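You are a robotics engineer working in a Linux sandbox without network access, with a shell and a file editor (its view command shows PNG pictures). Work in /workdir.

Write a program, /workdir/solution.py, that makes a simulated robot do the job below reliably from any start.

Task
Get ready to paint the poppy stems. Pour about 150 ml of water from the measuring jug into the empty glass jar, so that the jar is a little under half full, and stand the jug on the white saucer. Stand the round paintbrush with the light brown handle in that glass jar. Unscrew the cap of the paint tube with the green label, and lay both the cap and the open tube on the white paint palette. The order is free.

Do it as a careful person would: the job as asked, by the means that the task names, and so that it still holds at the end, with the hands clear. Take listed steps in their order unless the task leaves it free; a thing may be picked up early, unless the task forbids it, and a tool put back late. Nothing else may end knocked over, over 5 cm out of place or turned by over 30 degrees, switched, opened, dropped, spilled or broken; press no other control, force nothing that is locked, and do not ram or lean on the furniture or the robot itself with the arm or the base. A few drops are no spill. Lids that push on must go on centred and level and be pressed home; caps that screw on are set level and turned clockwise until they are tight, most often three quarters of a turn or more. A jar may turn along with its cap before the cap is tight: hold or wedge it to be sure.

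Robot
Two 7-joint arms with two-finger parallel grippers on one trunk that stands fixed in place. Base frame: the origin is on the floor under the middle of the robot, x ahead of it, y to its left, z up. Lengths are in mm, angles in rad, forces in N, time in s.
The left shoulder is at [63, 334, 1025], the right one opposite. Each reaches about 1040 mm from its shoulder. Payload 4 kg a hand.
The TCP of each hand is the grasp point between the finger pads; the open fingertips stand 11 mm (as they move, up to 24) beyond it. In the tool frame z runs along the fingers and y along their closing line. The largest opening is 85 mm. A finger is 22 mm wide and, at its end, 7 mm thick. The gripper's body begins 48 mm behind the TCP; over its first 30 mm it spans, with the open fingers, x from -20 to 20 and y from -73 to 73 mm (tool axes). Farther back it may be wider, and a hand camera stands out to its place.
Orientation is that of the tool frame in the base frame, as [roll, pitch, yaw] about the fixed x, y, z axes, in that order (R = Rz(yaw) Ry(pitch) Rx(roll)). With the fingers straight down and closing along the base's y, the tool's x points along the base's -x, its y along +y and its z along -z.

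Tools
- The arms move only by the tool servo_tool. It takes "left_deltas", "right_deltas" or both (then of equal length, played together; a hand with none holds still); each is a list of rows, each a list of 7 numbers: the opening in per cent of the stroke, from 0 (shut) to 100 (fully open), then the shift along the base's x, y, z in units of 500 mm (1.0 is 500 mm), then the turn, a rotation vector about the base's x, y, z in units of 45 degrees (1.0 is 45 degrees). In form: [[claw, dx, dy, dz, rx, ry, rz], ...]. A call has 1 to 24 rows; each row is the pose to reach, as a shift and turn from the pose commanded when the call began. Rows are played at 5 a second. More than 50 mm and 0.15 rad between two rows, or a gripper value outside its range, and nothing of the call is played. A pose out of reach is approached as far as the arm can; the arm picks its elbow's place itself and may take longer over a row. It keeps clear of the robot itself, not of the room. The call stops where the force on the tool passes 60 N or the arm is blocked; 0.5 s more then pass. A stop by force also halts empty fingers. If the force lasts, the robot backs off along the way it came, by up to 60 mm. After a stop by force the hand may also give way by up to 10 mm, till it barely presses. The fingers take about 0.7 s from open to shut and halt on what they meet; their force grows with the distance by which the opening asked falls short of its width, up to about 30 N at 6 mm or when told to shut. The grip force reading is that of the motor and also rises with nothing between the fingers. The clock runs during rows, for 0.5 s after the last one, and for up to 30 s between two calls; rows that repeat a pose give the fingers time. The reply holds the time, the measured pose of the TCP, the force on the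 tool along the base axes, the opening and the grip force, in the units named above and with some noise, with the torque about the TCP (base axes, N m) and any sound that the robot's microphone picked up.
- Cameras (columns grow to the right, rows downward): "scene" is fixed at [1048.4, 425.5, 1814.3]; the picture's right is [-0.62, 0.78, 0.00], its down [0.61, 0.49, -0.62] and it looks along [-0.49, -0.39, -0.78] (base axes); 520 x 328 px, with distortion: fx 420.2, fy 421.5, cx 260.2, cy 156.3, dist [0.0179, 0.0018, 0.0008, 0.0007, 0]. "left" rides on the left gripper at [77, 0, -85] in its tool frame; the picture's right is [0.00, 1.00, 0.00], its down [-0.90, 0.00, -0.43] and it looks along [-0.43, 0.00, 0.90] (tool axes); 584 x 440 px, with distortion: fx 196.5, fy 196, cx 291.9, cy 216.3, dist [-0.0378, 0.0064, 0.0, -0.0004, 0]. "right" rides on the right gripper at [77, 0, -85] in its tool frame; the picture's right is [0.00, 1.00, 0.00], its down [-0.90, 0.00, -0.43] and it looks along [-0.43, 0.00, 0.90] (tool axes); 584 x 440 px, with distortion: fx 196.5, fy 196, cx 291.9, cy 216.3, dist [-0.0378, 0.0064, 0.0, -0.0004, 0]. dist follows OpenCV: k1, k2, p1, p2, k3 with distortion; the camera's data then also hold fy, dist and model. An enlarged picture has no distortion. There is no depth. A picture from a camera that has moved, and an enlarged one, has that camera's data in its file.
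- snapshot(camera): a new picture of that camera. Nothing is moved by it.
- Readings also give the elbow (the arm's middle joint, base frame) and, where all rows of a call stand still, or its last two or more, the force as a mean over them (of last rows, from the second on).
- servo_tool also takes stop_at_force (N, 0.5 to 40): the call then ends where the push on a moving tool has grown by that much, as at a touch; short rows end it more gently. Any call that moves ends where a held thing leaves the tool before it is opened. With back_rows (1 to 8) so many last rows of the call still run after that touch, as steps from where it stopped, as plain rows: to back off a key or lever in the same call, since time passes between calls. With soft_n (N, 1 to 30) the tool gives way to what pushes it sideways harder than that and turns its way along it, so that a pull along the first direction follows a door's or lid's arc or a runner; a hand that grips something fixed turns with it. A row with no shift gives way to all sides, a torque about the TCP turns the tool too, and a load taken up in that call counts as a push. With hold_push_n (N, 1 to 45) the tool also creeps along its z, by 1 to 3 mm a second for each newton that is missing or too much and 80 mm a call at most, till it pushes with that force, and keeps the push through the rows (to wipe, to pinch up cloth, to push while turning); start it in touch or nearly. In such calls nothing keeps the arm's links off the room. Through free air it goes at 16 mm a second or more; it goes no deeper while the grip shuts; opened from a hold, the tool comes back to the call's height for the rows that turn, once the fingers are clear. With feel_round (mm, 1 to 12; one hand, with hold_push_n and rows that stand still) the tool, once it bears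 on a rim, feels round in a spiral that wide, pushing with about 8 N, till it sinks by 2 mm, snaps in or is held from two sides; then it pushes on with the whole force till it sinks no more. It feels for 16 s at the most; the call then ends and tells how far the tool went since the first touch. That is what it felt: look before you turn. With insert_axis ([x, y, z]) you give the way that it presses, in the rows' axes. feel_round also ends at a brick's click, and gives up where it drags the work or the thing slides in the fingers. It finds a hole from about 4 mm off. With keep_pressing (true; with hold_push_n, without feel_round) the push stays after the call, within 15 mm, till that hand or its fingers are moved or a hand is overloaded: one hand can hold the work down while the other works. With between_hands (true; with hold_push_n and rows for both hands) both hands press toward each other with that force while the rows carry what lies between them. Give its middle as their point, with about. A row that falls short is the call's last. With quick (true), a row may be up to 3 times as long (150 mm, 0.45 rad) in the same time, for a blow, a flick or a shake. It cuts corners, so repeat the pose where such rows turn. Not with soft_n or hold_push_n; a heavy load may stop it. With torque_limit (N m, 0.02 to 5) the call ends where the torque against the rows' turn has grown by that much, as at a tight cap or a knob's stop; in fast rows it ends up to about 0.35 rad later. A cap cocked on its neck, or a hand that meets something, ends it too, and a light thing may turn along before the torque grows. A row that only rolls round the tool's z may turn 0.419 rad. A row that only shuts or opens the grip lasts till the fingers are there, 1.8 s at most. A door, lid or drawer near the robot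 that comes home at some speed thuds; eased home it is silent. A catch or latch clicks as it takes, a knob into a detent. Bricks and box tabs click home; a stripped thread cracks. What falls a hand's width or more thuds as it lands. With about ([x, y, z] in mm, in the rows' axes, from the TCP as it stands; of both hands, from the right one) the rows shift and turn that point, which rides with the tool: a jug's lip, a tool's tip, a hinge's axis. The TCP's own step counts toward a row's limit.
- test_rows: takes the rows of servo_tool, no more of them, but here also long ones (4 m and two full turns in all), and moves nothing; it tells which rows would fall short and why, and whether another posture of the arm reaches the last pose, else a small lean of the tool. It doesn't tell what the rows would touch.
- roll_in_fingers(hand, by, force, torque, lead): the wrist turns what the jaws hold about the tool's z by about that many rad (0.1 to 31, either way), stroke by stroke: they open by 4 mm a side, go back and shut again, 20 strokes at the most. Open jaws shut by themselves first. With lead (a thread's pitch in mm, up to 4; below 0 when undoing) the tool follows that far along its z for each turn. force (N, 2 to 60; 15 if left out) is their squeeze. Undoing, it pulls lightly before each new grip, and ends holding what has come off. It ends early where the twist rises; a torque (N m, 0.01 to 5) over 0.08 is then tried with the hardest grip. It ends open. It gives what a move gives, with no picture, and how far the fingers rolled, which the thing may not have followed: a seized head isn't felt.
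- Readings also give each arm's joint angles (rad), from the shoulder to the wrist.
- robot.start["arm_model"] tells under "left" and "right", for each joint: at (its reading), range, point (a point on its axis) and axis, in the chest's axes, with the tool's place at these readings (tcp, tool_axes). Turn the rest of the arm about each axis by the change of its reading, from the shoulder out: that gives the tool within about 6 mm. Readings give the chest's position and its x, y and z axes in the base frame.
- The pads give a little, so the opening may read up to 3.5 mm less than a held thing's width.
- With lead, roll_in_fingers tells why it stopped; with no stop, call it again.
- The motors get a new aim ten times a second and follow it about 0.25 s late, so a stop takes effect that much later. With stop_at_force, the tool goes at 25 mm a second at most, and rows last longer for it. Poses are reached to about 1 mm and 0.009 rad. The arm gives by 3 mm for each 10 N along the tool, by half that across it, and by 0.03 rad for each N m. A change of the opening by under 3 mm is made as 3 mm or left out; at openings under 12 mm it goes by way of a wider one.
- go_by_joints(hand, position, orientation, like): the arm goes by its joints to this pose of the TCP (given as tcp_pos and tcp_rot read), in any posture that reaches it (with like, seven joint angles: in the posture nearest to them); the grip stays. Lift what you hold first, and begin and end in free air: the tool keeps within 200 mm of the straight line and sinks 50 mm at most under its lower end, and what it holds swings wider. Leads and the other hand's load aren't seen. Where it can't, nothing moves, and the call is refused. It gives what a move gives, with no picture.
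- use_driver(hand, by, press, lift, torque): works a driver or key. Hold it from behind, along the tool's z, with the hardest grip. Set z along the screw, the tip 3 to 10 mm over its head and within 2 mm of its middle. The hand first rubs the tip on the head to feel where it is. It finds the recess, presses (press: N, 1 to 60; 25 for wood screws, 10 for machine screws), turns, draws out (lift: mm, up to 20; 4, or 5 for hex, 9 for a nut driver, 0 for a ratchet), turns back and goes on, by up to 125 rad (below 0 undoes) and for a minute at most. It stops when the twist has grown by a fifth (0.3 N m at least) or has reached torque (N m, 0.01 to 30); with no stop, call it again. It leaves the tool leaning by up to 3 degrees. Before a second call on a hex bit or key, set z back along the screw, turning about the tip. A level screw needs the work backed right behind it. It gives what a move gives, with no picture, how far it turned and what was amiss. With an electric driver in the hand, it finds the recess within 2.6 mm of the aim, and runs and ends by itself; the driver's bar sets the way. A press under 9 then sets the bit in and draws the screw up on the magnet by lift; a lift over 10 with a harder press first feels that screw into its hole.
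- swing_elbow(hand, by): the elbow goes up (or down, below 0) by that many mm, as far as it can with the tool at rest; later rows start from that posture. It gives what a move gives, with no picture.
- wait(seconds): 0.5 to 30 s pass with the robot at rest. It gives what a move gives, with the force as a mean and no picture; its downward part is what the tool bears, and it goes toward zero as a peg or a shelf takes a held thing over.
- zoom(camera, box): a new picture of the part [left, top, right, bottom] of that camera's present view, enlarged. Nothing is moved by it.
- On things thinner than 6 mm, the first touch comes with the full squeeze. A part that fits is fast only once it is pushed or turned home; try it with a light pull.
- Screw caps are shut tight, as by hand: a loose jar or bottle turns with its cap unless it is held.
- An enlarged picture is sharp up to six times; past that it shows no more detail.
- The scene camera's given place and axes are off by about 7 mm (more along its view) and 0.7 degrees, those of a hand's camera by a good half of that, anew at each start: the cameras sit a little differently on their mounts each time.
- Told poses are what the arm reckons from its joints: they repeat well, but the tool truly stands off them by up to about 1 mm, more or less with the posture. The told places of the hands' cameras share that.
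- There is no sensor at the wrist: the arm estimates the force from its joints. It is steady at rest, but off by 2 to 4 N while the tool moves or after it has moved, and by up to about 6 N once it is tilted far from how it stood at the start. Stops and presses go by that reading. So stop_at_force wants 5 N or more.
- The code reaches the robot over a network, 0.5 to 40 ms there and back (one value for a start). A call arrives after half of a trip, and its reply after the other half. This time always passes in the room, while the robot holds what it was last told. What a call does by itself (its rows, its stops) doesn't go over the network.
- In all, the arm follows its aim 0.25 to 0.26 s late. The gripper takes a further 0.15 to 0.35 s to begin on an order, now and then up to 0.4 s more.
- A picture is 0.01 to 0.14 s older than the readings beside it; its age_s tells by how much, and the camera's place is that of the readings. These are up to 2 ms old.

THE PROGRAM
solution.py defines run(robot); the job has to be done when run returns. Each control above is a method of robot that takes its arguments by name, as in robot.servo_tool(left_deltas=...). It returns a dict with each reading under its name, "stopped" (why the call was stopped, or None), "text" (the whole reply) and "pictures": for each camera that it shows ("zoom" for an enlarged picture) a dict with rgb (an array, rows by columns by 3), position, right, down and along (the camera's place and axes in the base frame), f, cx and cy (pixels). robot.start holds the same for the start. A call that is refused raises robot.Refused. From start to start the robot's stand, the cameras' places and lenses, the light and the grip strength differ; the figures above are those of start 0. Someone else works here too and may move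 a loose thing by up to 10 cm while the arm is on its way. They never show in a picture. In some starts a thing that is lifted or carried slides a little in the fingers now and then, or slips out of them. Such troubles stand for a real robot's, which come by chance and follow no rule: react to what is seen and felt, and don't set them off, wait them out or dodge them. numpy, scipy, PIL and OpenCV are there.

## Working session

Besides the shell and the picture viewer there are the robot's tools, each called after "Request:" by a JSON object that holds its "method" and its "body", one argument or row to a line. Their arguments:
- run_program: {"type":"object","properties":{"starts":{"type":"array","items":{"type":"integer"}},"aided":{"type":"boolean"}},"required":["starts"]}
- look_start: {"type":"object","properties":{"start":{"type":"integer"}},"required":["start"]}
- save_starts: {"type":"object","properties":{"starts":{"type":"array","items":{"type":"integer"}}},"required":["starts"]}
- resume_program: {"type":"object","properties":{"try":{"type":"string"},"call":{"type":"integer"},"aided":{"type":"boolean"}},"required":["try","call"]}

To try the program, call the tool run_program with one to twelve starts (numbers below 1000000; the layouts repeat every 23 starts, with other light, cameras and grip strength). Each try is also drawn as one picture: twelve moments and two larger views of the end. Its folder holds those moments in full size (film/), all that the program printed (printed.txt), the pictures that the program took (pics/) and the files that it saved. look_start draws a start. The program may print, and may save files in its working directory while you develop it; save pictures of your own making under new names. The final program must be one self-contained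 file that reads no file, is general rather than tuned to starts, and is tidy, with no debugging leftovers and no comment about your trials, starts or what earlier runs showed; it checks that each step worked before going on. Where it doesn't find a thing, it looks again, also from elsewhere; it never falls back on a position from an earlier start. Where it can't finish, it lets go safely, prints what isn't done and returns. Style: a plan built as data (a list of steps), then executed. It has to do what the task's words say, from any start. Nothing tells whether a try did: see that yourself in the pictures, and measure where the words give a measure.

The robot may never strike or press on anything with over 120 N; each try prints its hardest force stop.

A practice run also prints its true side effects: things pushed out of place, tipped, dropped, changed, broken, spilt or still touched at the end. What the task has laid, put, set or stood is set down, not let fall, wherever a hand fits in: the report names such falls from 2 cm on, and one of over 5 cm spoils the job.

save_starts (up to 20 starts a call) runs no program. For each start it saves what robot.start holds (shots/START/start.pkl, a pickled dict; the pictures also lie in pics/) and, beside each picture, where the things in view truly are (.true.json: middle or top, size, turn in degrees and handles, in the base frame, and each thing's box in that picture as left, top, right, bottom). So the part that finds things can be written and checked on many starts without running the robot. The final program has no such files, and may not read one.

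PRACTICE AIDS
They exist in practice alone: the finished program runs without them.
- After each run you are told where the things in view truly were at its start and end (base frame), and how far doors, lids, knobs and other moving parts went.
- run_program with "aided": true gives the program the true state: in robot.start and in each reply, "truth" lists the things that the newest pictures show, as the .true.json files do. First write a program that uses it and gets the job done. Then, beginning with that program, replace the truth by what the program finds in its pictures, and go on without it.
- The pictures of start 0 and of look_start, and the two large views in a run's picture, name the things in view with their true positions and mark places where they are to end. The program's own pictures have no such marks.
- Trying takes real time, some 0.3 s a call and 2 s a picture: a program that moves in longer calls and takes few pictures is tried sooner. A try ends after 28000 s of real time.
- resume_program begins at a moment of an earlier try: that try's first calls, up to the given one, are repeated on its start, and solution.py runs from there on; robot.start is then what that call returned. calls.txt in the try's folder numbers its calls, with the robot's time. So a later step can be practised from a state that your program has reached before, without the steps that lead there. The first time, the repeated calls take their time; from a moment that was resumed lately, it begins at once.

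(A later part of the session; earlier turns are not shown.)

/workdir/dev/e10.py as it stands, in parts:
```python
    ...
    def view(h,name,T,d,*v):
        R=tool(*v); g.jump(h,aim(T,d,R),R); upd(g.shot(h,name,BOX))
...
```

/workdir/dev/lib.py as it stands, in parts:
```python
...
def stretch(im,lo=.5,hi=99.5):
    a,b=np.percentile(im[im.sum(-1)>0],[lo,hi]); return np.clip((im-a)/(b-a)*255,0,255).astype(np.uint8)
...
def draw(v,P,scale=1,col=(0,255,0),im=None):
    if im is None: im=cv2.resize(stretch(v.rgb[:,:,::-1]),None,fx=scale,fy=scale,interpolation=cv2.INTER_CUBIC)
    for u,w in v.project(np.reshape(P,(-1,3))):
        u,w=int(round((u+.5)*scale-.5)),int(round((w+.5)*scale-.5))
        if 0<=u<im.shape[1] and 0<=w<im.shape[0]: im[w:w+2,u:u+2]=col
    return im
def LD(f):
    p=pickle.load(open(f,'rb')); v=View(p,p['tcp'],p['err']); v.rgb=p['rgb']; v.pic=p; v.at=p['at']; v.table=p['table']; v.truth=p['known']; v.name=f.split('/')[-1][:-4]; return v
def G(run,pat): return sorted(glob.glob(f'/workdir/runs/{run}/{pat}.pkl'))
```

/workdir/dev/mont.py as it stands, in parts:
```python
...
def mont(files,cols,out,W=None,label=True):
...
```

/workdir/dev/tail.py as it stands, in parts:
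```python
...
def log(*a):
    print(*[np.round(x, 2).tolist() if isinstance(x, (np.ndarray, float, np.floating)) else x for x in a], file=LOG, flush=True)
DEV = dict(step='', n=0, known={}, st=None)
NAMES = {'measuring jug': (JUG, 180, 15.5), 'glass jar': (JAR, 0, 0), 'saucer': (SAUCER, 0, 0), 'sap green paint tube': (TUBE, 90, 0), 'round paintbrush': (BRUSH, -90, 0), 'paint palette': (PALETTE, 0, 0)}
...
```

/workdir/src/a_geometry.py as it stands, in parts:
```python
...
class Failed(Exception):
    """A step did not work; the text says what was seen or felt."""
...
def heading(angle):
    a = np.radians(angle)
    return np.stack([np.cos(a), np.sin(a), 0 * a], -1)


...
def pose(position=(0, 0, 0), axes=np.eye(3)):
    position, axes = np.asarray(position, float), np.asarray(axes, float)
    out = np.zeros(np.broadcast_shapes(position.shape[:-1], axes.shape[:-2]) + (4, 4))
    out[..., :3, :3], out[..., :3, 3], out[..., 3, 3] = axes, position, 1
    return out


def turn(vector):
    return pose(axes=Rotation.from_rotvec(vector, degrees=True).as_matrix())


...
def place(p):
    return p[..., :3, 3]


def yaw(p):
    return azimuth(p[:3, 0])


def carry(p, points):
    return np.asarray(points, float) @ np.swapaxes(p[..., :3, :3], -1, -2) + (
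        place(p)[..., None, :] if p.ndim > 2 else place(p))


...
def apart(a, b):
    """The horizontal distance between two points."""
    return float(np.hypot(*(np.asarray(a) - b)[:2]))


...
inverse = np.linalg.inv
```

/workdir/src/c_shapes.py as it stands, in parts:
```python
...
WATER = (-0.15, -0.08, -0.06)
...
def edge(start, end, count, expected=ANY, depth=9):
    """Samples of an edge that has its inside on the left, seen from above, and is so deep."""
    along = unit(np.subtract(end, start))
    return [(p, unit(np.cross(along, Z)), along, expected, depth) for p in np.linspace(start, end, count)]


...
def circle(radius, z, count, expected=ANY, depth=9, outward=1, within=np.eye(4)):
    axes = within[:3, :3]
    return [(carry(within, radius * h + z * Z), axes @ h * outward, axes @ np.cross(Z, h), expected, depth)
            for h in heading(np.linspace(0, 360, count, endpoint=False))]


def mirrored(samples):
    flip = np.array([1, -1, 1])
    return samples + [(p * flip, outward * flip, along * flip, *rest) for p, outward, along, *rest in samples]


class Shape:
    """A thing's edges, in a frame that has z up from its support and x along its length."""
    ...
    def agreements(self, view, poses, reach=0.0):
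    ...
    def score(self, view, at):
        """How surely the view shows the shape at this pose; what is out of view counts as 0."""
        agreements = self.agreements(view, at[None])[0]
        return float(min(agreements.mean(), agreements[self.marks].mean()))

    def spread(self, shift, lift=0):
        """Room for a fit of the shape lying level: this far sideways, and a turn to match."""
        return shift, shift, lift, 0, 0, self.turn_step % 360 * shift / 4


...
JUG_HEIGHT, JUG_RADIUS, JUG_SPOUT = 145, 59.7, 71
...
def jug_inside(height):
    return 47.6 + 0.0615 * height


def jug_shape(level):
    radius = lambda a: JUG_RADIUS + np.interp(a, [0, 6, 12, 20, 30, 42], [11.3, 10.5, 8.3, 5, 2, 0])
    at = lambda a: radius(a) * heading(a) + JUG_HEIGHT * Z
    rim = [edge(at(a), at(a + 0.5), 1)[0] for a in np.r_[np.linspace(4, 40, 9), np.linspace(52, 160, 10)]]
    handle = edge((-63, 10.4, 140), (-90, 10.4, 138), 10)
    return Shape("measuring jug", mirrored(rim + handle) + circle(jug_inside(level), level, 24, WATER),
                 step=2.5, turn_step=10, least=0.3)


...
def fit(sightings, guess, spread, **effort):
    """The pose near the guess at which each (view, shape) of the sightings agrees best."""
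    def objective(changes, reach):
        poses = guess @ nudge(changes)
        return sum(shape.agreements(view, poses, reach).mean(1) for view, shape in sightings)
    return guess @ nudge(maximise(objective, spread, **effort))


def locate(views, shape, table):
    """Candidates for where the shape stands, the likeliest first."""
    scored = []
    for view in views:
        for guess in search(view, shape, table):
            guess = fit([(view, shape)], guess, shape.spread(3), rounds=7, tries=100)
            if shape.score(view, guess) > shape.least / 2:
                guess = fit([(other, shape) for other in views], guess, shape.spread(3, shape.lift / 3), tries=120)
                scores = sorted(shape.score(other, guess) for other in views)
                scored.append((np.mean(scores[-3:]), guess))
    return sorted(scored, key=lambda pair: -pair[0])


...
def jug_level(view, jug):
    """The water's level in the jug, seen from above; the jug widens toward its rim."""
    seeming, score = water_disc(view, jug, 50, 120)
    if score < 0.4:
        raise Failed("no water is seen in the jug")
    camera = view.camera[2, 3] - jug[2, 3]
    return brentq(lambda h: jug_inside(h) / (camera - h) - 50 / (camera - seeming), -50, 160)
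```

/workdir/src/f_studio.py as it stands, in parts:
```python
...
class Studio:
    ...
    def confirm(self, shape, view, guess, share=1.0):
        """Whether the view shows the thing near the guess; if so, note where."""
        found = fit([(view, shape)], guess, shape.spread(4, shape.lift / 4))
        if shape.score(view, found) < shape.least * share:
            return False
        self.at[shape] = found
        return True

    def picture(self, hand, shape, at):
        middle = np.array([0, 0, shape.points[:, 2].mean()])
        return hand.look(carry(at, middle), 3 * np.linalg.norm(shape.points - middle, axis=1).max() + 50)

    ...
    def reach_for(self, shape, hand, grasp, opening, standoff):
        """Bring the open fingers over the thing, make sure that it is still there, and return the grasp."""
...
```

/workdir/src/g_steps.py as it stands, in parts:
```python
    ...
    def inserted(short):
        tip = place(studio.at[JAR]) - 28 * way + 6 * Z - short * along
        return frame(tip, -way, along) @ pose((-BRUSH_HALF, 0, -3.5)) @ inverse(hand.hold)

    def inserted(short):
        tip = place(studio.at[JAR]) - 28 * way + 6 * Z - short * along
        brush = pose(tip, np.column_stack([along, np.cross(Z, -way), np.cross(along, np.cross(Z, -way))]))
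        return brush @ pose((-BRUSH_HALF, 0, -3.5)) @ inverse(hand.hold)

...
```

```bash
cd /workdir; cat src/f_studio.py src/g_steps.py
```

```text
# ---------------------------------------------------------------- finding and carrying

DESK_HEIGHT = 750     # only to aim the first pictures; the table's height is then measured
HEADROOM = 215        # the height over the table at which a hand clears everything
# The survey of each hand: (ahead, sideways) of its shoulder, camera side, lean, lean toward.
SURVEYS = {
    "right": [(640, 0, 0, 0, 0), (560, 80, 90, 25, -90), (460, 60, 165, 0, 0),
              (560, 130, -90, 20, -20), (580, 270, 0, 0, 0)],
    "left": [(560, 0, 0, 0, 0), (500, -80, -90, 25, 90), (410, -60, 165, 0, 0), (500, -130, 90, 25, 0)],
}


class Studio:
    """The two hands, where the things were last seen, and what has been done to them."""

    def __init__(self, robot):
        self.link = Link(robot)
        self.left, self.right = Hand(self.link, "left"), Hand(self.link, "right")
        self.table = DESK_HEIGHT
        self.at = {}
        self.in_jug = None
        self.in_jar = 0.0

    def travel(self, hand, target, hanging=0):
        """Rise, swing over everything and come down to the target."""
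        raised = lambda p: pose(max(0, self.table + HEADROOM + hanging - p[2, 3]) * Z) @ p
        shift, spin = difference(hand.pose, target)
        if np.linalg.norm(shift) < 1.5 and np.linalg.norm(spin) < 1:
            return
        if hand.pose[2, 3] < raised(hand.pose)[2, 3] - 5:
            hand.move(raised(hand.pose))
        hand.swing(raised(target))
        if target[2, 3] < hand.pose[2, 3] - 2 and hand.move(target, speed=120):
            raise Failed("the hand met something on its way down")

    def rest(self, hand):
        outward = np.sign(hand.arm.shoulder[1])
        self.travel(hand, hand_down(hand.arm.shoulder + (380, 30 + 70 * outward, 75), 60 + 60 * outward))

    def survey(self, hand):
        """Views of this hand's half of the table from several sides, and the middle of that."""
        self.rest(self.left if hand is self.right else self.right)
        views, aims = [], []
        for ahead, sideways, *attitude in SURVEYS[hand.side]:
            aims.append(np.r_[hand.arm.shoulder[:2] + (ahead, sideways), self.table])
            self.travel(hand, hand.facing(aims[-1], 425, *attitude))
            views.append(hand.look())
        return views, np.mean(aims, 0)

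    def above(self, hand, point, distance=300):
        """Bring the camera over the point, leaning only as far as the arm's reach demands."""
        outward = azimuth(point - hand.arm.shoulder)
        for lean in (0, 15, 30, 45):
            target = hand.facing(point, distance, outward, lean, outward)
            if any(cost < 2 for cost, _ in hand.postures(target)):
                break
        self.travel(hand, target)

    def guesses(self, shape, hand):
        """Where to look for a thing: where it was, then round there, then all over the table."""
        def likely(views):
            return [guess for score, guess in locate(views, shape, self.table)[:2] if score > shape.least / 2]

        if shape in self.at:
            yield self.at[shape]
            middle = place(self.at[shape])
            self.above(hand, middle, 420)
            yield from likely([hand.look(middle, 520)])
        yield from likely(self.survey(hand)[0])

    def confirm(self, shape, view, guess, share=1.0):
        """Whether the view shows the thing near the guess; if so, note where."""
        found = fit([(view, shape)], guess, shape.spread(4, shape.lift / 4))
        if shape.score(view, found) < shape.least * share:
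            return False
        self.at[shape] = found
        return True

    def picture(self, hand, shape, at):
        middle = np.array([0, 0, shape.points[:, 2].mean()])
        return hand.look(carry(at, middle), 3 * np.linalg.norm(shape.points - middle, axis=1).max() + 50)

    def find(self, shape, hand):
        """Look at the thing from close above and return that view."""
        for guess in self.guesses(shape, hand):
            self.above(hand, place(guess), 300 + 0.55 * shape.points[:, 2].max() + 100 * (shape is PALETTE))
            view = self.picture(hand, shape, guess)
            if self.confirm(shape, view, guess):
                return view
        self.at.pop(shape, None)
        raise Failed(f"the {shape.name} was not found")

    def reach_for(self, shape, hand, grasp, opening, standoff):
        """Bring the open fingers over the thing, make sure that it is still there, and return the grasp."""
        hand.grip(opening)
        self.travel(hand, pose(standoff * Z) @ self.at[shape] @ grasp)
        if not self.confirm(shape, self.picture(hand, shape, self.at[shape]), self.at[shape], 0.7):
            raise Failed(f"the {shape.name} is no longer where it was")
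        target = self.at[shape] @ grasp
        hand.move(pose(35 * Z) @ target, speed=80)
        return target

    def lift(self, hand, shape, height):
        """Take the gripped thing up, and make sure that it came along."""
        gap = hand.gap
        hand.load, hand.hold = shape, inverse(hand.pose) @ self.at[shape]
        hand.shift(height * Z, speed=45)
        if abs(hand.gap - gap) > 2 or hand.squeeze < 2:
            raise Failed(f"the {shape.name} did not stay in the fingers")

    def set_down(self, hand, target, opening, leeway=10):
        """Lower the load till it or the fingertips bear on the support, let go and rise."""
        hand.move(pose((leeway + 4) * Z) @ target, speed=60)
        if not hand.move(pose(-leeway * Z) @ target, speed=12, touch=7):
            raise Failed(f"no support was felt under the {hand.load.name}")
        hand.shift(0.7 * Z)
        self.release(hand, opening)
        hand.shift(75 * Z, speed=80)

    def release(self, hand, opening):
        self.at[hand.load] = hand.pose @ hand.hold
        hand.load = None
        hand.grip(opening)


# ---------------------------------------------------------------- the steps: looking round

def look_round(studio):
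    views = {}
    for hand in (studio.left, studio.right):
        views[hand], middle = studio.survey(hand)
        hand.mount_error, table = calibrate(views[hand], middle)
    studio.table = table
    for shape in (JUG, JAR, SAUCER, TUBE, BRUSH, PALETTE):
        for score, guess in locate(views[studio.left if shape is PALETTE else studio.right], shape, table)[:1]:
            if score > shape.least / 2:
                studio.at[shape] = guess


# ---------------------------------------------------------------- the steps: water

WANTED = 150
POUR_TOWARD = 100
CARRY_HEIGHT = 36
# One finger goes inside the jug's wall, the other outside its handle.
JUG_GRASP, JUG_GAP = hand_down((-77.5, 0, 123), -90), 49


def take_jug(studio):
    hand = studio.right
    studio.rest(studio.left)
    studio.find(SAUCER, hand)
    studio.find(JAR, hand)
    view = studio.find(JUG, hand)
    level = jug_level(view, studio.at[JUG])
    studio.in_jug = jug_volume(level)
    studio.at[JUG] = fit([(view, jug_shape(level))], studio.at[JUG], JUG.spread(1.5))
    grasp = studio.reach_for(JUG, hand, JUG_GRASP, 66, 100)
    if hand.move(grasp, speed=25, touch=10):
        raise Failed("a finger met the jug's rim")
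    hand.grip(0)
    if abs(hand.gap - JUG_GAP) > 3:
        raise Failed(f"the fingers closed to {hand.gap} mm, not on the jug's wall and handle")
    studio.lift(hand, JUG, CARRY_HEIGHT)


def carry_jug(studio, goal):
    """Move the upright jug to the goal pose; it goes over the jar only if it can't pass it."""
    hand = studio.right
    start = hand.pose @ hand.hold
    shift, spin = difference(start, goal)
    shares = np.linspace(0, 1, int(max(np.linalg.norm(shift) / 14, np.linalg.norm(spin) / 4)) + 3)
    way = [pose(place(start) + s * shift) @ turn(s * spin) @ pose(axes=start[:3, :3])
           for s in shares ** 2 * (3 - 2 * shares)]
    room = min(apart(carry(jug, point), place(studio.at[JAR])) - radius
               for jug in way for point, radius in ((0 * X, 54), (-90 * X, 15)))
    rise = (JAR_HEIGHT + 15 - CARRY_HEIGHT) * Z * (room < JAR_RADIUS + 5)
    if rise.any():
        hand.shift(rise, speed=60)
    hand.servo([pose(rise) @ jug @ inverse(hand.hold) for jug in way])
    hand.move(goal @ inverse(hand.hold), speed=60)


def pouring(studio, tilt):
    """The jug's pose at this tilt: its lip comes over the jar's mouth and sinks as it tilts."""
    ahead = np.interp(tilt, [0, 30, 48], [-52, -30, -8])
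    over = np.interp(tilt, [0, 30, 48, 60], [JUG_HEIGHT + CARRY_HEIGHT - JAR_HEIGHT, 47, 26, 18])
    return (pose(place(studio.at[JAR])) @ turn(POUR_TOWARD * Z) @ pose((ahead, 0, JAR_HEIGHT + over))
            @ turn(tilt * Y) @ pose((-JUG_SPOUT, 0, -JUG_HEIGHT)))


def tilt_jug(studio, start, end, speed):
    tilts = np.linspace(start, end, int(abs(end - start) / speed / ROW_TIME) + 2)[1:]
    studio.right.servo([pouring(studio, tilt) @ inverse(studio.right.hold) for tilt in tilts])


def watch_jar(studio):
    """Put the left camera where it sees the water's level while the right hand pours."""
    hand = studio.left
    for _ in range(3):
        middle = place(studio.at[JAR]) + 50 * Z
        studio.travel(hand, hand.facing(middle, 260, POUR_TOWARD - 135, 52, POUR_TOWARD - 135))
        view = hand.look(middle, 190)
        if studio.confirm(JAR, view, studio.at[JAR]):
            return view
        for _, guess in locate([hand.look(middle, 700)], JAR, studio.table)[:1]:
            studio.at[JAR] = guess
    raise Failed("the jar is not in view")


def pour(studio):
    if studio.in_jar > WANTED - 15:
        return
    watch_jar(studio)
    carry_jug(studio, pouring(studio, 0))
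    watch_jar(studio)
    carry_jug(studio, pouring(studio, 0))
    held = tilt_to_retain(studio.in_jug + 150)
    tilt_jug(studio, 0, held, 10)
    empty = studio.left.look(place(studio.at[JAR]) + 50 * Z, 190)
    tilt = tilt_to_retain(studio.in_jug - 20)
    for _ in range(14):
        tilt_jug(studio, held, tilt, 3)
        studio.link.call("wait", seconds=2.5)
        held = tilt - 4
        tilt_jug(studio, tilt, held, 4)
        studio.link.call("wait", seconds=2)
        view = studio.left.look(place(studio.at[JAR]) + 50 * Z, 190)
        level, score = water_disc(view, studio.at[JAR], JAR_INSIDE, 90)
        studio.in_jar = jar_volume(level) if score > 0.3 else 0
        if studio.in_jug - retained(tilt) > 150:
            break
        tilt += 1.5
    tilt_jug(studio, held, 0, 10)
    studio.in_jar = WANTED
    studio.rest(studio.left)


def stand_jug(studio):
    hand = studio.right
    for _ in range(3):
        standing = pose(place(studio.at[SAUCER])) @ turn(-45 * Z)
        carry_jug(studio, pose(CARRY_HEIGHT * Z) @ standing)
        view = hand.look(place(standing), 450)
        if studio.confirm(SAUCER, view, studio.at[SAUCER], 0.7):
            standing = pose(place(studio.at[SAUCER]) + SAUCER_FLOOR * Z) @ turn(-45 * Z)
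            studio.set_down(hand, standing @ inverse(hand.hold), 66)
            return
        for _, guess in locate([view], SAUCER, studio.table)[:1]:
            studio.at[SAUCER] = guess
    raise Failed("the saucer is not in view")


def check_water(studio):
    view = studio.find(JUG, studio.right)
    print("jug", jug_volume(jug_level(view, studio.at[JUG])), studio.in_jug)
    view = studio.find(JAR, studio.right)
    print("jar", jar_volume(water_disc(view, studio.at[JAR], JAR_INSIDE, 90)[0]))


# ---------------------------------------------------------------- the steps: tube and cap

TUBE_LEAN = 20
TUBE_GRASP = hand_down((15, 0, TUBE_AXIS), 0, TUBE_LEAN, 0) @ pose(-19 * Z)
GENTLE = 3.5, 6.0     # the squeeze, in N, that holds the tube and presses no paint out
CAP_DEPTH = 18.5      # from the TCP to the middle of the held cap


def take_tube(studio):
    hand = studio.right
    studio.find(TUBE, hand)
    grasp = studio.reach_for(TUBE, hand, TUBE_GRASP, 32, 70)
    hand.move(pose(10 * Z) @ grasp, speed=25, touch=7)
    if hand.move(pose(-5 * Z) @ grasp, speed=10, touch=7):
        hand.shift(1.2 * Z)
    if hand.pose[2, 3] > grasp[2, 3] + 8:
        raise Failed("a finger came down on something beside the tube")
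    studio.at[TUBE] = pose((hand.pose[2, 3] - grasp[2, 3]) * Z) @ studio.at[TUBE]
    opening = 18.0
    for _ in range(5):
        hand.grip(opening)
        if GENTLE[0] <= hand.squeeze <= GENTLE[1]:
            break
        opening += (hand.squeeze - np.mean(GENTLE)) / 2.8
        hand.grip(25)
    else:
        raise Failed("no gentle hold on the tube was found")
    studio.lift(hand, TUBE, 40)


def unscrew_cap(studio):
    left, right = studio.left, studio.right
    at_cap = lambda tube, back: frame(carry(tube, (TUBE_CAP + CAP_DEPTH + back, 0, 9)), -tube[:3, 0], Z)
    studio.travel(right, hand_down((520, 0, studio.table + 190), 90, 35 + TUBE_LEAN, 90))
    tube = right.pose @ right.hold
    left.grip(30)
    studio.travel(left, at_cap(tube, 80))
    left.move(at_cap(tube, 30))
    cap = carry(tube, (TUBE_CAP, 0, 9))
    sightings = [(right.look(carry(tube, (5, 0, 9)), 130), TUBE), (left.look(cap, 70), TUBE_END)]
    tube = fit(sightings, tube, (3, 1.5, 2, 0, 4, 2))
    if any(shape.score(view, tube) < 0.25 for view, shape in sightings):
        raise Failed("the cap is not seen at the end of the held tube")
    right.hold = inverse(right.pose) @ tube
    left.move(at_cap(tube, 20), speed=50)
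    if left.move(at_cap(tube, 0), speed=20, touch=7):
        raise Failed("a finger met the tube on the way to the cap")
    for _ in range(3):
        studio.link.call("roll_in_fingers", hand="left", by=-14, force=12, lead=-1.5)
        if left.gap < 14:
            break
    else:
        raise Failed("the cap does not come off")
    left.opening = 0
    left.load, left.hold = CAP, frame((CAP_DEPTH + 5) * Z, -Z, X)
    left.shift(70 * tube[:3, 0], speed=50)


def mixing_spot(studio, across, area=0):
    """A point on one of the palette's two mixing areas; 0 is the one farther from the robot."""
    spots = [carry(studio.at[PALETTE], (across, y, PALETTE_FLOOR)) for y in (58, -58)]
    return sorted(spots, key=lambda spot: -spot[0])[area]


def lay_cap(studio):
    hand = studio.left
    studio.find(PALETTE, hand)
    target = hand_down(mixing_spot(studio, -35) + (CAP_DEPTH + 5) * Z, 0)
    studio.travel(hand, pose(40 * Z) @ target)
    studio.set_down(hand, target, 26)
    studio.find(PALETTE, hand)
    studio.picture(hand, CAP, studio.at[CAP])


def lay_tube(studio):
    hand = studio.right
    studio.rest(studio.left)
    spot = mixing_spot(studio, 58)
    outward = azimuth(spot - hand.arm.shoulder)
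    target = hand_down(spot + 10 * heading(outward) + 8.5 * Z, outward, 30, outward) @ pose(-19 * Z)
    studio.travel(hand, pose(50 * Z) @ target)
    hand.look()
    studio.set_down(hand, target, 32)


def check_palette(studio):
    studio.rest(studio.right)
    studio.find(PALETTE, studio.left)
    studio.picture(studio.left, CAP, studio.at[CAP])
    studio.picture(studio.left, TUBE, studio.at[TUBE])
    studio.rest(studio.left)


# ---------------------------------------------------------------- the steps: brush

BRUSH_GRASP = hand_down((-58, 0, 3.5 + 16), 180)
BRUSH_LEAN, BRUSH_TOWARD = 27, -60


def take_brush(studio):
    hand = studio.right
    studio.find(JAR, hand)
    studio.find(BRUSH, hand)
    grasp = studio.reach_for(BRUSH, hand, BRUSH_GRASP, 24, 70)
    if hand.move(grasp, speed=20, touch=7):
        hand.shift(1.0 * Z)
    if hand.pose[2, 3] > grasp[2, 3] + 8:
        raise Failed("a finger came down on something beside the brush")
    hand.grip(0)
    if not 2 < hand.gap < 8:
        raise Failed(f"the fingers closed to {hand.gap} mm, not on the brush's handle")
    studio.lift(hand, BRUSH, 40)
    hand.look(place(hand.pose) + 16 * hand.pose[:3, 2], 120)


def stand_brush(studio):
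    hand = studio.right
    way = heading(BRUSH_TOWARD)
    along = -np.cos(np.radians(BRUSH_LEAN)) * Z - np.sin(np.radians(BRUSH_LEAN)) * way

    def inserted(short):
        tip = place(studio.at[JAR]) - 28 * way + 6 * Z - short * along
        return frame(tip, -way, along) @ pose((-BRUSH_HALF, 0, -3.5)) @ inverse(hand.hold)

    def inserted(short):
        tip = place(studio.at[JAR]) - 28 * way + 6 * Z - short * along
        brush = pose(tip, np.column_stack([along, np.cross(Z, -way), np.cross(along, np.cross(Z, -way))]))
        return brush @ pose((-BRUSH_HALF, 0, -3.5)) @ inverse(hand.hold)

    studio.travel(hand, inserted(150), hanging=60)
    side = studio.left
    mid = place(studio.at[JAR]) + 150 * Z
    studio.travel(side, side.facing(mid, 330, BRUSH_TOWARD + 50, 70, BRUSH_TOWARD + 50))
    side.look(mid, 400)
    hand.look(place(hand.pose) + 16 * hand.pose[:3, 2], 120)
    hand.move(inserted(25), speed=70)
    hand.move(inserted(0), speed=20, touch=6)
    studio.release(hand, 26)
    hand.shift(-70 * hand.pose[:3, 2], speed=70)
    side.look(mid, 400)
    studio.rest(side)


def check_brush(studio):
    studio.find(JAR, studio.right)
    studio.rest(studio.right)


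# ---------------------------------------------------------------- the plan

@dataclass(frozen=True)
class Step:
    goal: str
    action: Callable
    back_to: Callable = None      # where to begin again if it fails; by default at itself


PLAN = [
    Step("look over the table", look_round),
    Step("take the measuring jug", take_jug),
    Step("pour 150 ml into the jar", pour, take_jug),
    Step("stand the jug on the saucer", stand_jug, take_jug),
    Step("check the jug and the jar", check_water, take_jug),
    Step("take the green tube", take_tube),
    Step("unscrew its cap", unscrew_cap, take_tube),
    Step("lay the cap on the palette", lay_cap),
    Step("lay the tube on the palette", lay_tube, take_tube),
    Step("check the palette", check_palette),
    Step("take the brush", take_brush),
    Step("stand the brush in the jar", stand_brush, take_brush),
    Step("check the brush", check_brush),
]


def run(robot):
    studio = Studio(robot)
    k, fails = 0, 0
    while k < len(PLAN):
        step = PLAN[k]
        try:
            step.action(studio)
            k += 1
        except Failed as trouble:
            print(f"{step.goal}: {trouble}")
            fails += 1
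            if fails > 3 or "left the tool" not in str(trouble) and "no longer" not in str(trouble):
                return
            for hand in (studio.left, studio.right):
                hand.load = None
                hand.grip(max(hand.gap + 18, 32 if hand.gap < 25 else 66))
            k = [s.action for s in PLAN].index(step.back_to or step.action)
```

```bash
cd /workdir; cat dev/tail.py dev/lib.py dev/mk.sh dev/lg.sh dev/mont.py; ls runs; ls runs/015_start9 | head -50
```

```text
# ---- dev hooks
import pickle, time
LOG = open('log.txt', 'w')
def log(*a):
    print(*[np.round(x, 2).tolist() if isinstance(x, (np.ndarray, float, np.floating)) else x for x in a], file=LOG, flush=True)
DEV = dict(step='', n=0, known={}, st=None)
NAMES = {'measuring jug': (JUG, 180, 15.5), 'glass jar': (JAR, 0, 0), 'saucer': (SAUCER, 0, 0), 'sap green paint tube': (TUBE, 90, 0), 'round paintbrush': (BRUSH, -90, 0), 'paint palette': (PALETTE, 0, 0)}
_call = Link.call
def call(self, name, **k):
    try: o = _call(self, name, **k)
    except Failed as e: log('REFUSED', name, str(e)[:150]); raise
    st = DEV['st']
    for t in o.get('truth') or []:
        n = t['name']
        if n in NAMES:
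            old = DEV['known'].get(n); held = [h for h in (st.left, st.right) if h.load is NAMES[n][0]]
            if held:
                p = held[0].pose; loc = carry(inverse(p), t['centre'])
                if np.linalg.norm(loc - DEV.get('in' + n, 999)) > 2.5: log('  inhand', self.readings['t'], n[-5:], loc.round(), 'z', t['centre'][2], t['yaw'], t['tilt'], 'gap', held[0].gap, held[0].squeeze); DEV['in' + n] = loc
            elif old and np.linalg.norm(np.subtract(t['centre'], old['centre'])) > 3: log('MOVED', self.readings['t'], n, old['centre'], old['yaw'], '->', t['centre'], t['yaw'], t['tilt'], 'tcp', place(st.left.pose).round(), place(st.right.pose).round())
            DEV['known'][n] = t
    if name == 'zoom': DEV['pic'] = dict(o['pictures']['zoom'], truth=o.get('truth'))
    if name == 'roll_in_fingers': log('  roll', o['text'][-90:].replace('\n', '|'), 'gaps', st.left.gap, st.right.gap, st.right.squeeze)
    elif o.get('stopped'): log('  stop', o['t'], o['stopped'][8:60], place(st.left.pose if 'left_deltas' in k else st.right.pose))
    if name == 'go_by_joints': log('jump', k['hand'], o['t'], np.array(k['position']).round(), np.array(o[k['hand'] + '_joint angles']), np.array(o[k['hand'] + '_elbow']).round())
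    return o
Link.call = call
_look = Hand.look
def look(self, *a, **k):
    v = _look(self, *a, **k); DEV['n'] += 1; st = DEV['st']
    v.name = f"{DEV['n']:03d}_{DEV['step']}_{self.side[0]}"
    pickle.dump(dict(DEV['pic'], tcp=self.pose, err=self.mount_error, table=st.table, at={s.name: p for s, p in st.at.items()}, right=DEV['pic']['right'], hands={h.side: (h.pose, h.hold, h.gap) for h in (st.left, st.right)}, known=DEV['known']), open(v.name + '.pkl', 'wb'))
    return v
Hand.look = look
_grip = Hand.grip
def grip(self, w):
    _grip(self, w)
    if self.squeeze > 1: log('  grip', self.side, float(w), self.gap, self.squeeze)
Hand.grip = grip
_confirm = Studio.confirm
def confirm(self, shape, view, guess, *a, **k):
    found = fit([(view, shape)], guess, shape.spread(4, shape.lift / 4)); ok = _confirm(self, shape, view, guess, *a, **k); e = ''
    for n, (s, dy, off) in NAMES.items():
        if s is shape and n in DEV['known']:
            t = DEV['known'][n]; d = inverse(pose([*t['centre'][:2], 750]) @ turn([0, 0, t['yaw'] + dy]) @ pose([off, 0, 0])) @ found
            e = f"err {place(d).round(1)} {yaw(d) * (shape.turn_step < 360):.1f}"
    log('  see', view.name, shape.name, ok, shape.score(view, found), e); return ok
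Studio.confirm = confirm
_init = Studio.__init__
def init(self, robot):
    DEV['st'] = self; _init(self, robot)
Studio.__init__ = init
def wrap(f):
    def g(st):
        DEV['step'] = f.__name__; log(f.__name__, st.link.readings['t'], 'cpu', round(time.process_time()))
        try: return f(st)
        except Failed as e: log('FAILED', e); raise
    return g
_w = {s.action: wrap(s.action) for s in PLAN}
PLAN = [Step(s.goal, _w[s.action], _w.get(s.back_to)) for s in PLAN]
_wd = water_disc
def water_disc(view, *a):
    r = _wd(view, *a); log('  disc', view.name, *r); return r
_tj = tilt_jug
def tilt_jug(st, a, b, v):
    _tj(st, a, b, v); DEV['tilt'] = b
    if b > a: log('  tilt', float(b), 'told', float(np.degrees(np.arccos(-st.right.pose[2, 2]))), 'model', st.in_jug - retained(b), DEV['known'].get('measuring jug', {}).get('tilt'))
import glob,pickle,sys,time,json
sys.path.insert(0,'/workdir/dev')
from mont import mont
for f in sorted(glob.glob('/workdir/src/*.py')): exec(compile(open(f).read(),f,'exec'))
np.set_printoptions(precision=2,suppress=True,linewidth=200)
def LV(f,err=np.zeros(6)):
    p=pickle.load(open(f,'rb')); t=p['tcp']; v=View(p,pose(*t) if isinstance(t,tuple) else t,np.array(err)); v.rgb=p['rgb']; v.truth={t['name']:t for t in (p.get('truth') or [])[::-1]}; v.pic=p; return v
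def stretch(im,lo=.5,hi=99.5):
    a,b=np.percentile(im[im.sum(-1)>0],[lo,hi]); return np.clip((im-a)/(b-a)*255,0,255).astype(np.uint8)
def rect(v,T,ur,vr,s,g=None):
    us=np.arange(ur[0],ur[1],1/s); vs=np.arange(vr[1],vr[0],-1/s)
    P=place(T)+us[None,:,None]*T[:3,0]+vs[:,None,None]*T[:3,1]
    im=stretch(cv2.remap(v.rgb[:,:,::-1],v.project(P).astype(np.float32),None,cv2.INTER_CUBIC))
    if g:
        ov=im.copy()
        for u in range(int(np.ceil(ur[0]/g))*g,int(ur[1]),g):
            x=int(round((u-ur[0])*s)); cv2.line(ov,(x,0),(x,9999),(255,255,0),1)
            for i in(im,ov): cv2.putText(i,str(u),(x+2,10),0,0.35,(0,0,255),1)
        for u in range(int(np.ceil(vr[0]/g))*g,int(vr[1]),g):
            y=int(round((vr[1]-u)*s)); cv2.line(ov,(0,y),(9999,y),(255,255,0),1)
            for i in(im,ov): cv2.putText(i,str(u),(2,y-2),0,0.35,(0,0,255),1)
        im=cv2.addWeighted(im,0.75,ov,0.25,0)
    return im
def draw(v,P,scale=1,col=(0,255,0),im=None):
    if im is None: im=cv2.resize(stretch(v.rgb[:,:,::-1]),None,fx=scale,fy=scale,interpolation=cv2.INTER_CUBIC)
    for u,w in v.project(np.reshape(P,(-1,3))):
        u,w=int(round((u+.5)*scale-.5)),int(round((w+.5)*scale-.5))
        if 0<=u<im.shape[1] and 0<=w<im.shape[0]: im[w:w+2,u:u+2]=col
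    return im
def LD(f):
    p=pickle.load(open(f,'rb')); v=View(p,p['tcp'],p['err']); v.rgb=p['rgb']; v.pic=p; v.at=p['at']; v.table=p['table']; v.truth=p['known']; v.name=f.split('/')[-1][:-4]; return v
def G(run,pat): return sorted(glob.glob(f'/workdir/runs/{run}/{pat}.pkl'))
cd /workdir; cat src/*.py > solution.py; [ "$1" = final ] || cat dev/tail.py >> solution.py; python3 -m py_compile solution.py; wc -l solution.py
d=${1:-$(ls -d /workdir/runs/*|tail -1)}; grep -v -E "${X:-^jump}" $d/log.txt | sed 's/\.0\b//g' | cut -c1-${W:-170}
import sys,pickle,cv2,numpy as np,os
def load(f):
    if f.endswith('.pkl'): return pickle.load(open(f,'rb'))['rgb'][:,:,::-1].copy()
    return cv2.imread(f)
def mont(files,cols,out,W=None,label=True):
    ims=[load(f) if isinstance(f,str) else f for f in files]
    if W: ims=[cv2.resize(i,(W,int(i.shape[0]*W/i.shape[1])),interpolation=cv2.INTER_AREA if W<i.shape[1] else cv2.INTER_CUBIC) for i in ims]
    h=max(i.shape[0] for i in ims); w=max(i.shape[1] for i in ims)
    rows=(len(ims)+cols-1)//cols
    o=np.zeros((rows*h,cols*w,3),np.uint8)
    for k,i in enumerate(ims):
        y,x=k//cols*h,k%cols*w
        o[y:y+i.shape[0],x:x+i.shape[1]]=i
        if label and isinstance(files[k],str): cv2.putText(o,'/'.join(files[k].split('/')[-2:])[-28:-4],(x+3,y+12),0,0.4,(0,255,0),1)
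    cv2.imwrite(out,o)
if __name__=='__main__':
    mont(sys.argv[3:],int(sys.argv[1]),'/workdir/v/m.png',int(sys.argv[2]) or None)
003_start3
004_start3
005_start3
006_start3
007_start1
007_start10
007_start2
007_start3
008_start1
009_start1
010_start1
011_start3
012_start1
013_start1
014_start3
014_start4
014_start5
014_start6
014_start7
014_start8
015_start9
001_look_round_l.pkl
002_look_round_l.pkl
003_look_round_l.pkl
004_look_round_l.pkl
005_look_round_r.pkl
006_look_round_r.pkl
007_look_round_r.pkl
008_look_round_r.pkl
009_look_round_r.pkl
010_take_jug_r.pkl
011_take_jug_r.pkl
012_take_jug_r.pkl
013_take_jug_r.pkl
calls.txt
film
film.png
log.txt
pics
printed.txt
solution.py
```

```bash
cd /workdir; bash dev/lg.sh; cat > dev/f1.py <<'E'
exec(open('/workdir/dev/lib.py').read())
v0=LD(G('015_start9','012*')[0]); v=LD(G('015_start9','013*')[0])
T=v.at['measuring jug']
lv=jug_level(v0,T); print(lv)
S=jug_shape(lv)
a=S.agreements(v,T[None])[0]
print(a[:19],a[19:29],a[29:48],a[48:58],a[58:],sep='\n')
im=draw(v,carry(T,S.points),1.5)
cv2.imwrite('v/m.png',im)
E
python3 dev/f1.py
```

```text
look_round 0 cpu 0
take_jug 71 cpu 27
  see 010_take_jug_r saucer True 0.71 err [ 1.2 -0.9  1.2] 0
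  see 011_take_jug_r glass jar True 0.77 err [ 1.5 -0.1  1.2] 0
  see 012_take_jug_r measuring jug True 0.43 err [-1.4 -0.1  1.2] -0.7
  disc 012_take_jug_r 52.63 0.74
  see 013_take_jug_r measuring jug True 0.32 err [0.8 1.6 1.2] -13.7
MOVED 110.2 measuring jug [580, -295, 822] -90 -> [573, -314, 825] -83 2 tcp [440, 435, 1100] [560, -353, 878]
  grip right 0 5.1 35.6
FAILED the fingers closed to 5.1 mm, not on the jug's wall and handle
48.94867594593462
[ 0.52  0.15  0.1  -0.15  0.    0.06 -0.1   0.16  0.62  0.83  0.87  0.24  0.06  0.01 -0.52  0.53  0.46  0.2   0.14]
[-0.18  0.26 -0.01 -0.17  0.17  0.17  0.16  0.19 -0.24  0.02]
[ 0.66  0.5  -0.06  0.01 -0.33  0.    0.1   0.41 -0.03  0.52  0.42  0.42  0.47  0.05  0.22  0.02  0.04  0.41  0.07]
[ 0.57  0.76  0.57  0.56 -0.11 -0.15 -0.15 -0.26 -0.55 -0.38]
[ 0.6   0.67  0.73  0.45 -0.01  0.61  0.74  0.65  0.55  0.55 -0.56 -0.73 -0.37 -0.18 -0.19  0.01 -0.17 -0.11 -0.1  -0.26  0.75  0.67  0.64  0.66]
```

View /workdir/v/m.png

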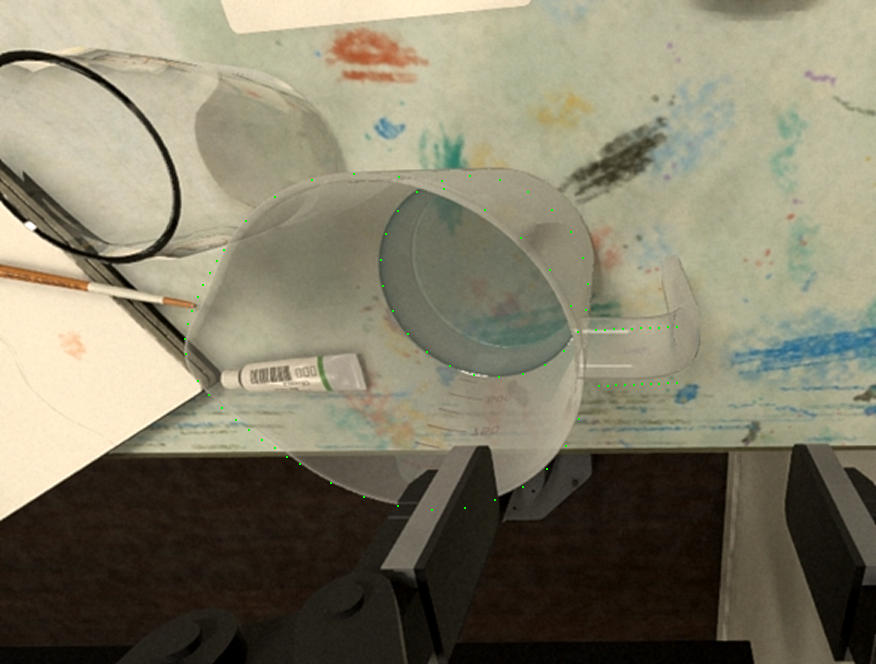

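```bash
cd /workdir; python3 - <<'E'
import re
p='src/c_shapes.py'; s=open(p).read()
s=s.replace('''def jug_shape(level):
    radius = lambda a: JUG_RADIUS + np.interp(a, [0, 6, 12, 20, 30, 42], [11.3, 10.5, 8.3, 5, 2, 0])
    at = lambda a: radius(a) * heading(a) + JUG_HEIGHT * Z
    rim = [edge(at(a), at(a + 0.5), 1)[0] for a in np.r_[np.linspace(4, 40, 9), np.linspace(52, 160, 10)]]
    handle = edge((-63, 10.4, 140), (-90, 10.4, 138), 10)
    return Shape("measuring jug", mirrored(rim + handle) + circle(jug_inside(level), level, 24, WATER),
                 step=2.5, turn_step=10, least=0.3)
''','''def jug_rim():
    radius = lambda a: JUG_RADIUS + np.interp(a, [0, 6, 12, 20, 30, 42], [11.3, 10.5, 8.3, 5, 2, 0])
    at = lambda a: radius(a) * heading(a) + JUG_HEIGHT * Z
    return mirrored([edge(at(a), at(a + 0.5), 1)[0] for a in np.r_[np.linspace(4, 40, 9), np.linspace(52, 160, 10)]])


def jug_shape(level):
    handle = mirrored(edge((-63, 10.4, 140), (-90, 10.4, 138), 10))
    return Shape("measuring jug", jug_rim() + handle + circle(jug_inside(level), level, 24, WATER),
                 step=2.5, turn_step=10, least=0.3)


def jug_from_handle(level):
    """The jug as the hand over its handle sees it: only the far side of the water shows."""
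    shore = circle(jug_inside(level), level, 72, WATER, within=turn(-40 * Z))[:34]
    return Shape("measuring jug", jug_rim() + shore, least=0.35)
''')
open(p,'w').write(s)
p='src/f_studio.py'; s=open(p).read()
s=s.replace('''    def reach_for(self, shape, hand, grasp, opening, standoff):''','''    def reach_for(self, shape, hand, grasp, opening, standoff, looks=None):''')
s=s.replace('''        if not self.confirm(shape, self.picture(hand, shape, self.at[shape]), self.at[shape], 0.7):
            raise Failed(f"the {shape.name} is no longer where it was")
        target = self.at[shape] @ grasp
''','''        found = seen(looks or shape, self.picture(hand, shape, self.at[shape]), self.at[shape], 0.7)
        if found is None or apart(place(found), place(self.at[shape])) > 5:
            raise Failed(f"the {shape.name} is no longer where it was")
        target = self.at[shape] @ grasp
''')
s=s.replace('''        found = fit([(view, shape)], guess, shape.spread(4, shape.lift / 4))
        if shape.score(view, found) < shape.least * share:
            return False
        self.at[shape] = found
        return True
''','''        found = seen(shape, view, guess, share)
        if found is not None:
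            self.at[shape] = found
        return found is not None
''')
open(p,'w').write(s)
p='src/c_shapes.py'; s=open(p).read()
s=s.replace('''def locate(views, shape, table):''','''def seen(shape, view, guess, share=1.0):
    """The pose near the guess at which the view shows the shape, or None."""
    found = fit([(view, shape)], guess, shape.spread(4, shape.lift / 4))
    return found if shape.score(view, found) >= shape.least * share else None


def locate(views, shape, table):''')
open(p,'w').write(s)
p='src/g_steps.py'; s=open(p).read()
s=s.replace("JUG_GRASP, 66, 100)","JUG_GRASP, 66, 100, jug_from_handle(level))")
i=s.index("    def inserted(short):"); j=s.index("    def inserted(short):",i+10)
s=s[:i]+s[j:]
open(p,'w').write(s)
p='dev/tail.py'; s=open(p).read()
i=s.index("_confirm = "); j=s.index("_init = ")
s=s[:i]+'''_seen = seen
def seen(shape, view, guess, *a, **k):
    ok = _seen(shape, view, guess, *a, **k); found = ok if ok is not None else _seen(shape, view, guess, -9); e = ''
    for n, (s, dy, off) in NAMES.items():
        if s.name == shape.name and n in DEV['known']:
            t = DEV['known'][n]; d = inverse(pose([*t['centre'][:2], 750]) @ turn([0, 0, t['yaw'] + dy]) @ pose([off, 0, 0])) @ found
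            e = f"err {place(d).round(1)} {yaw(d) * (shape.turn_step < 360):.1f}"
    log('  see', view.name, shape.name, ok is not None, shape.score(view, found), e); return ok
'''+s[j:]
open(p,'w').write(s)
E
bash dev/mk.sh
```

```text
1155 solution.py
```

Request:
{"method": "run_program", "body": {
  "starts": [9],
  "aided": true
}}

```text
start 9: the program ran to its end; ended at 277 s after 110 calls; force stops 0; side effects: none; picture: runs/016_start9/film.png
truly, at the start (base frame, mm): measuring jug middle [580.0, -295.0, 822.0], turned -90.0 degrees; glass jar middle [640.0, -160.0, 802.0], turned -90.0 degrees; saucer middle [780.0, -410.0, 760.0], turned -90.0 degrees; round paintbrush middle [578.0, -26.0, 769.0], turned 168.0 degrees; sap green paint tube middle [511.0, -143.0, 757.0], turned 1.0 degrees; paint palette middle [517.0, 366.0, 765.0], turned -84.0 degrees; poppy page middle [589.0, 69.0, 765.0], turned to -0.0 degrees (shut 0.0, open 160.0); sketchbook middle [583.0, 80.0, 761.0], turned -61.0 degrees; tube cap middle [510.0, -104.0, 759.0], turned 1.0 degrees; palette lid middle [516.0, 362.0, 754.0], turned -84.0 degrees
truly, at the end (base frame, mm): measuring jug middle [769.0, -399.0, 834.0], turned 135.0 degrees; glass jar middle [640.0, -160.0, 802.0], turned -90.0 degrees; saucer middle [779.0, -410.0, 760.0], turned -90.0 degrees; round paintbrush middle [578.0, -26.0, 769.0], turned 168.0 degrees; sap green paint tube middle [511.0, -143.0, 757.0], turned 1.0 degrees; paint palette middle [517.0, 366.0, 765.0], turned -84.0 degrees; tube cap middle [510.0, -104.0, 759.0], turned 1.0 degrees; poppy page middle [589.0, 69.0, 765.0], turned to -0.0 degrees (shut 0.0, open 160.0); palette lid middle [516.0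, 362.0, 754.0], turned -84.0 degrees; sketchbook middle [583.0, 80.0, 761.0], turned -61.0 degrees; pencil sketch middle [564.0, 641.0, 750.0], its own corners [[447.0, 780.0, 751.0], [472.0, 484.0, 750.0], [681.0, 502.0, 750.0], [656.0, 798.0, 750.0]], 100% lying open; poppy study card middle [750.0, -230.0, 750.0], turned -86.0 degrees; orange paint tube middle [787.0, 105.0, 754.0], turned -82.0 degrees; deep yellow paint tube middle [807.0, 77.0, 755.0], turned -75.0 degrees; lemon yellow paint tube middle [802.0, 94.0, 757.0], turned -80.0 degrees; tube cap middle [786.0, 130.0, 760.0], turned -174.0 degrees
truly, parts that move: poppy page turns from 0 (shut) to 160 (open) degrees: -0 at the start, -0 to -0 on the way, -0 at the end; bamboo slats turns from 115 (shut) to 0 (open) degrees: 115.5 at the start, 115.5 to 115.5 on the way, 115.5 at the end; bamboo slats turns from 62 (shut) to 0 (open) degrees: 62.3 at the start, 62.3 to 62.3 on the way, 62.3 at the end; bamboo slats turns from 30 (shut) to 0 (open) degrees: -0 at the start, -0 to -0 on the way, -0 at the end; bamboo slats turns from 30 (shut) to 0 (open) degrees: 2.3 at the start, 2.3 to 2.3 on the way, 2.3 at the end; bamboo slats turns from 30 (shut) to 0 (open) degrees: 0 at the start, 0 to 0 on the way, 0 at the end; bamboo slats turns from 34 (shut) to 0 (open) degrees: 33.7 at the start, 33.7 to 33.7 on the way, 33.7 at the end
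check the jug and the jar: the measuring jug was not found
```

```bash
cd /workdir; bash dev/lg.sh
```

```text
look_round 0 cpu 0
take_jug 71.1 cpu 26
  see 010_take_jug_r saucer True 0.72 err [0.5 0.3 1.1] 0
  see 011_take_jug_r glass jar True 0.77 err [ 0.7 -0.8  1.1] 0
  see 012_take_jug_r measuring jug True 0.44 err [-1.1  0.6  1.1] 0.5
  disc 012_take_jug_r 52.71 0.74
  see 013_take_jug_r measuring jug True 0.43 err [-0.1  1.3  1.1] 0
  grip right 0 49 36.8
  inhand 110.5 g jug [0, -62, 52] z 858 -90 1 gap 49 36.4
pour 110.5 cpu 27
  see 014_pour_l glass jar False 0.4 err [ 0.  -0.2  1.1] 0
  see 016_pour_l glass jar True 0.41 err [-0.1 -0.3  1.1] 0
  see 017_pour_l glass jar True 0.41 err [-0.  -0.3  1.1] 0
  tilt 51.97 told 52.8 model -150 52
  tilt 59.39 told 59.79 model 20 59
  disc 019_pour_l 2.05 0.32
  tilt 60.89 told 61.17 model 52.2 61
  disc 020_pour_l 13.68 0.39
  tilt 62.39 told 62.49 model 83.27 62
  disc 021_pour_l 25.95 0.39
  tilt 63.89 told 63.92 model 113.12 63
  disc 022_pour_l 36.14 0.38
  tilt 65.39 told 65.52 model 141.69 65
  disc 023_pour_l 44.01 0.39
  tilt 66.89 told 67.47 model 168.93 67
  disc 024_pour_l 50.92 0.42
stand_jug 210.3 cpu 28
  see 025_stand_jug_r saucer True 0.31 err [0.9 0.  1.1] 0
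  stop 223.7 in row 9 (right hand): the force on the tool changed [724.5, -355.6, 885.6]
check_water 228 cpu 29
  see 026_check_water_r measuring jug False 0.28 err [-2.6 -1.  12.8] 0.6
  see 028_check_water_r measuring jug False 0.27 err [-1.2  1.   1.1] -57.1
  see 029_check_water_r measuring jug False 0.14 err [-55.  118.1   1.1] 176.4
FAILED the measuring jug was not found
```

```bash
cd /workdir; cat > dev/f2.py <<'E'
exec(open('/workdir/dev/lib.py').read())
ims=[]
for f in G('016_start9','01[89]*')+G('016_start9','02[0-6]*'):
    v=LD(f); ims.append(stretch(v.rgb[:,:,::-1]))
mont(ims,3,'v/m.png',520)
E
python3 dev/f2.py
```

```text
(no output)
```

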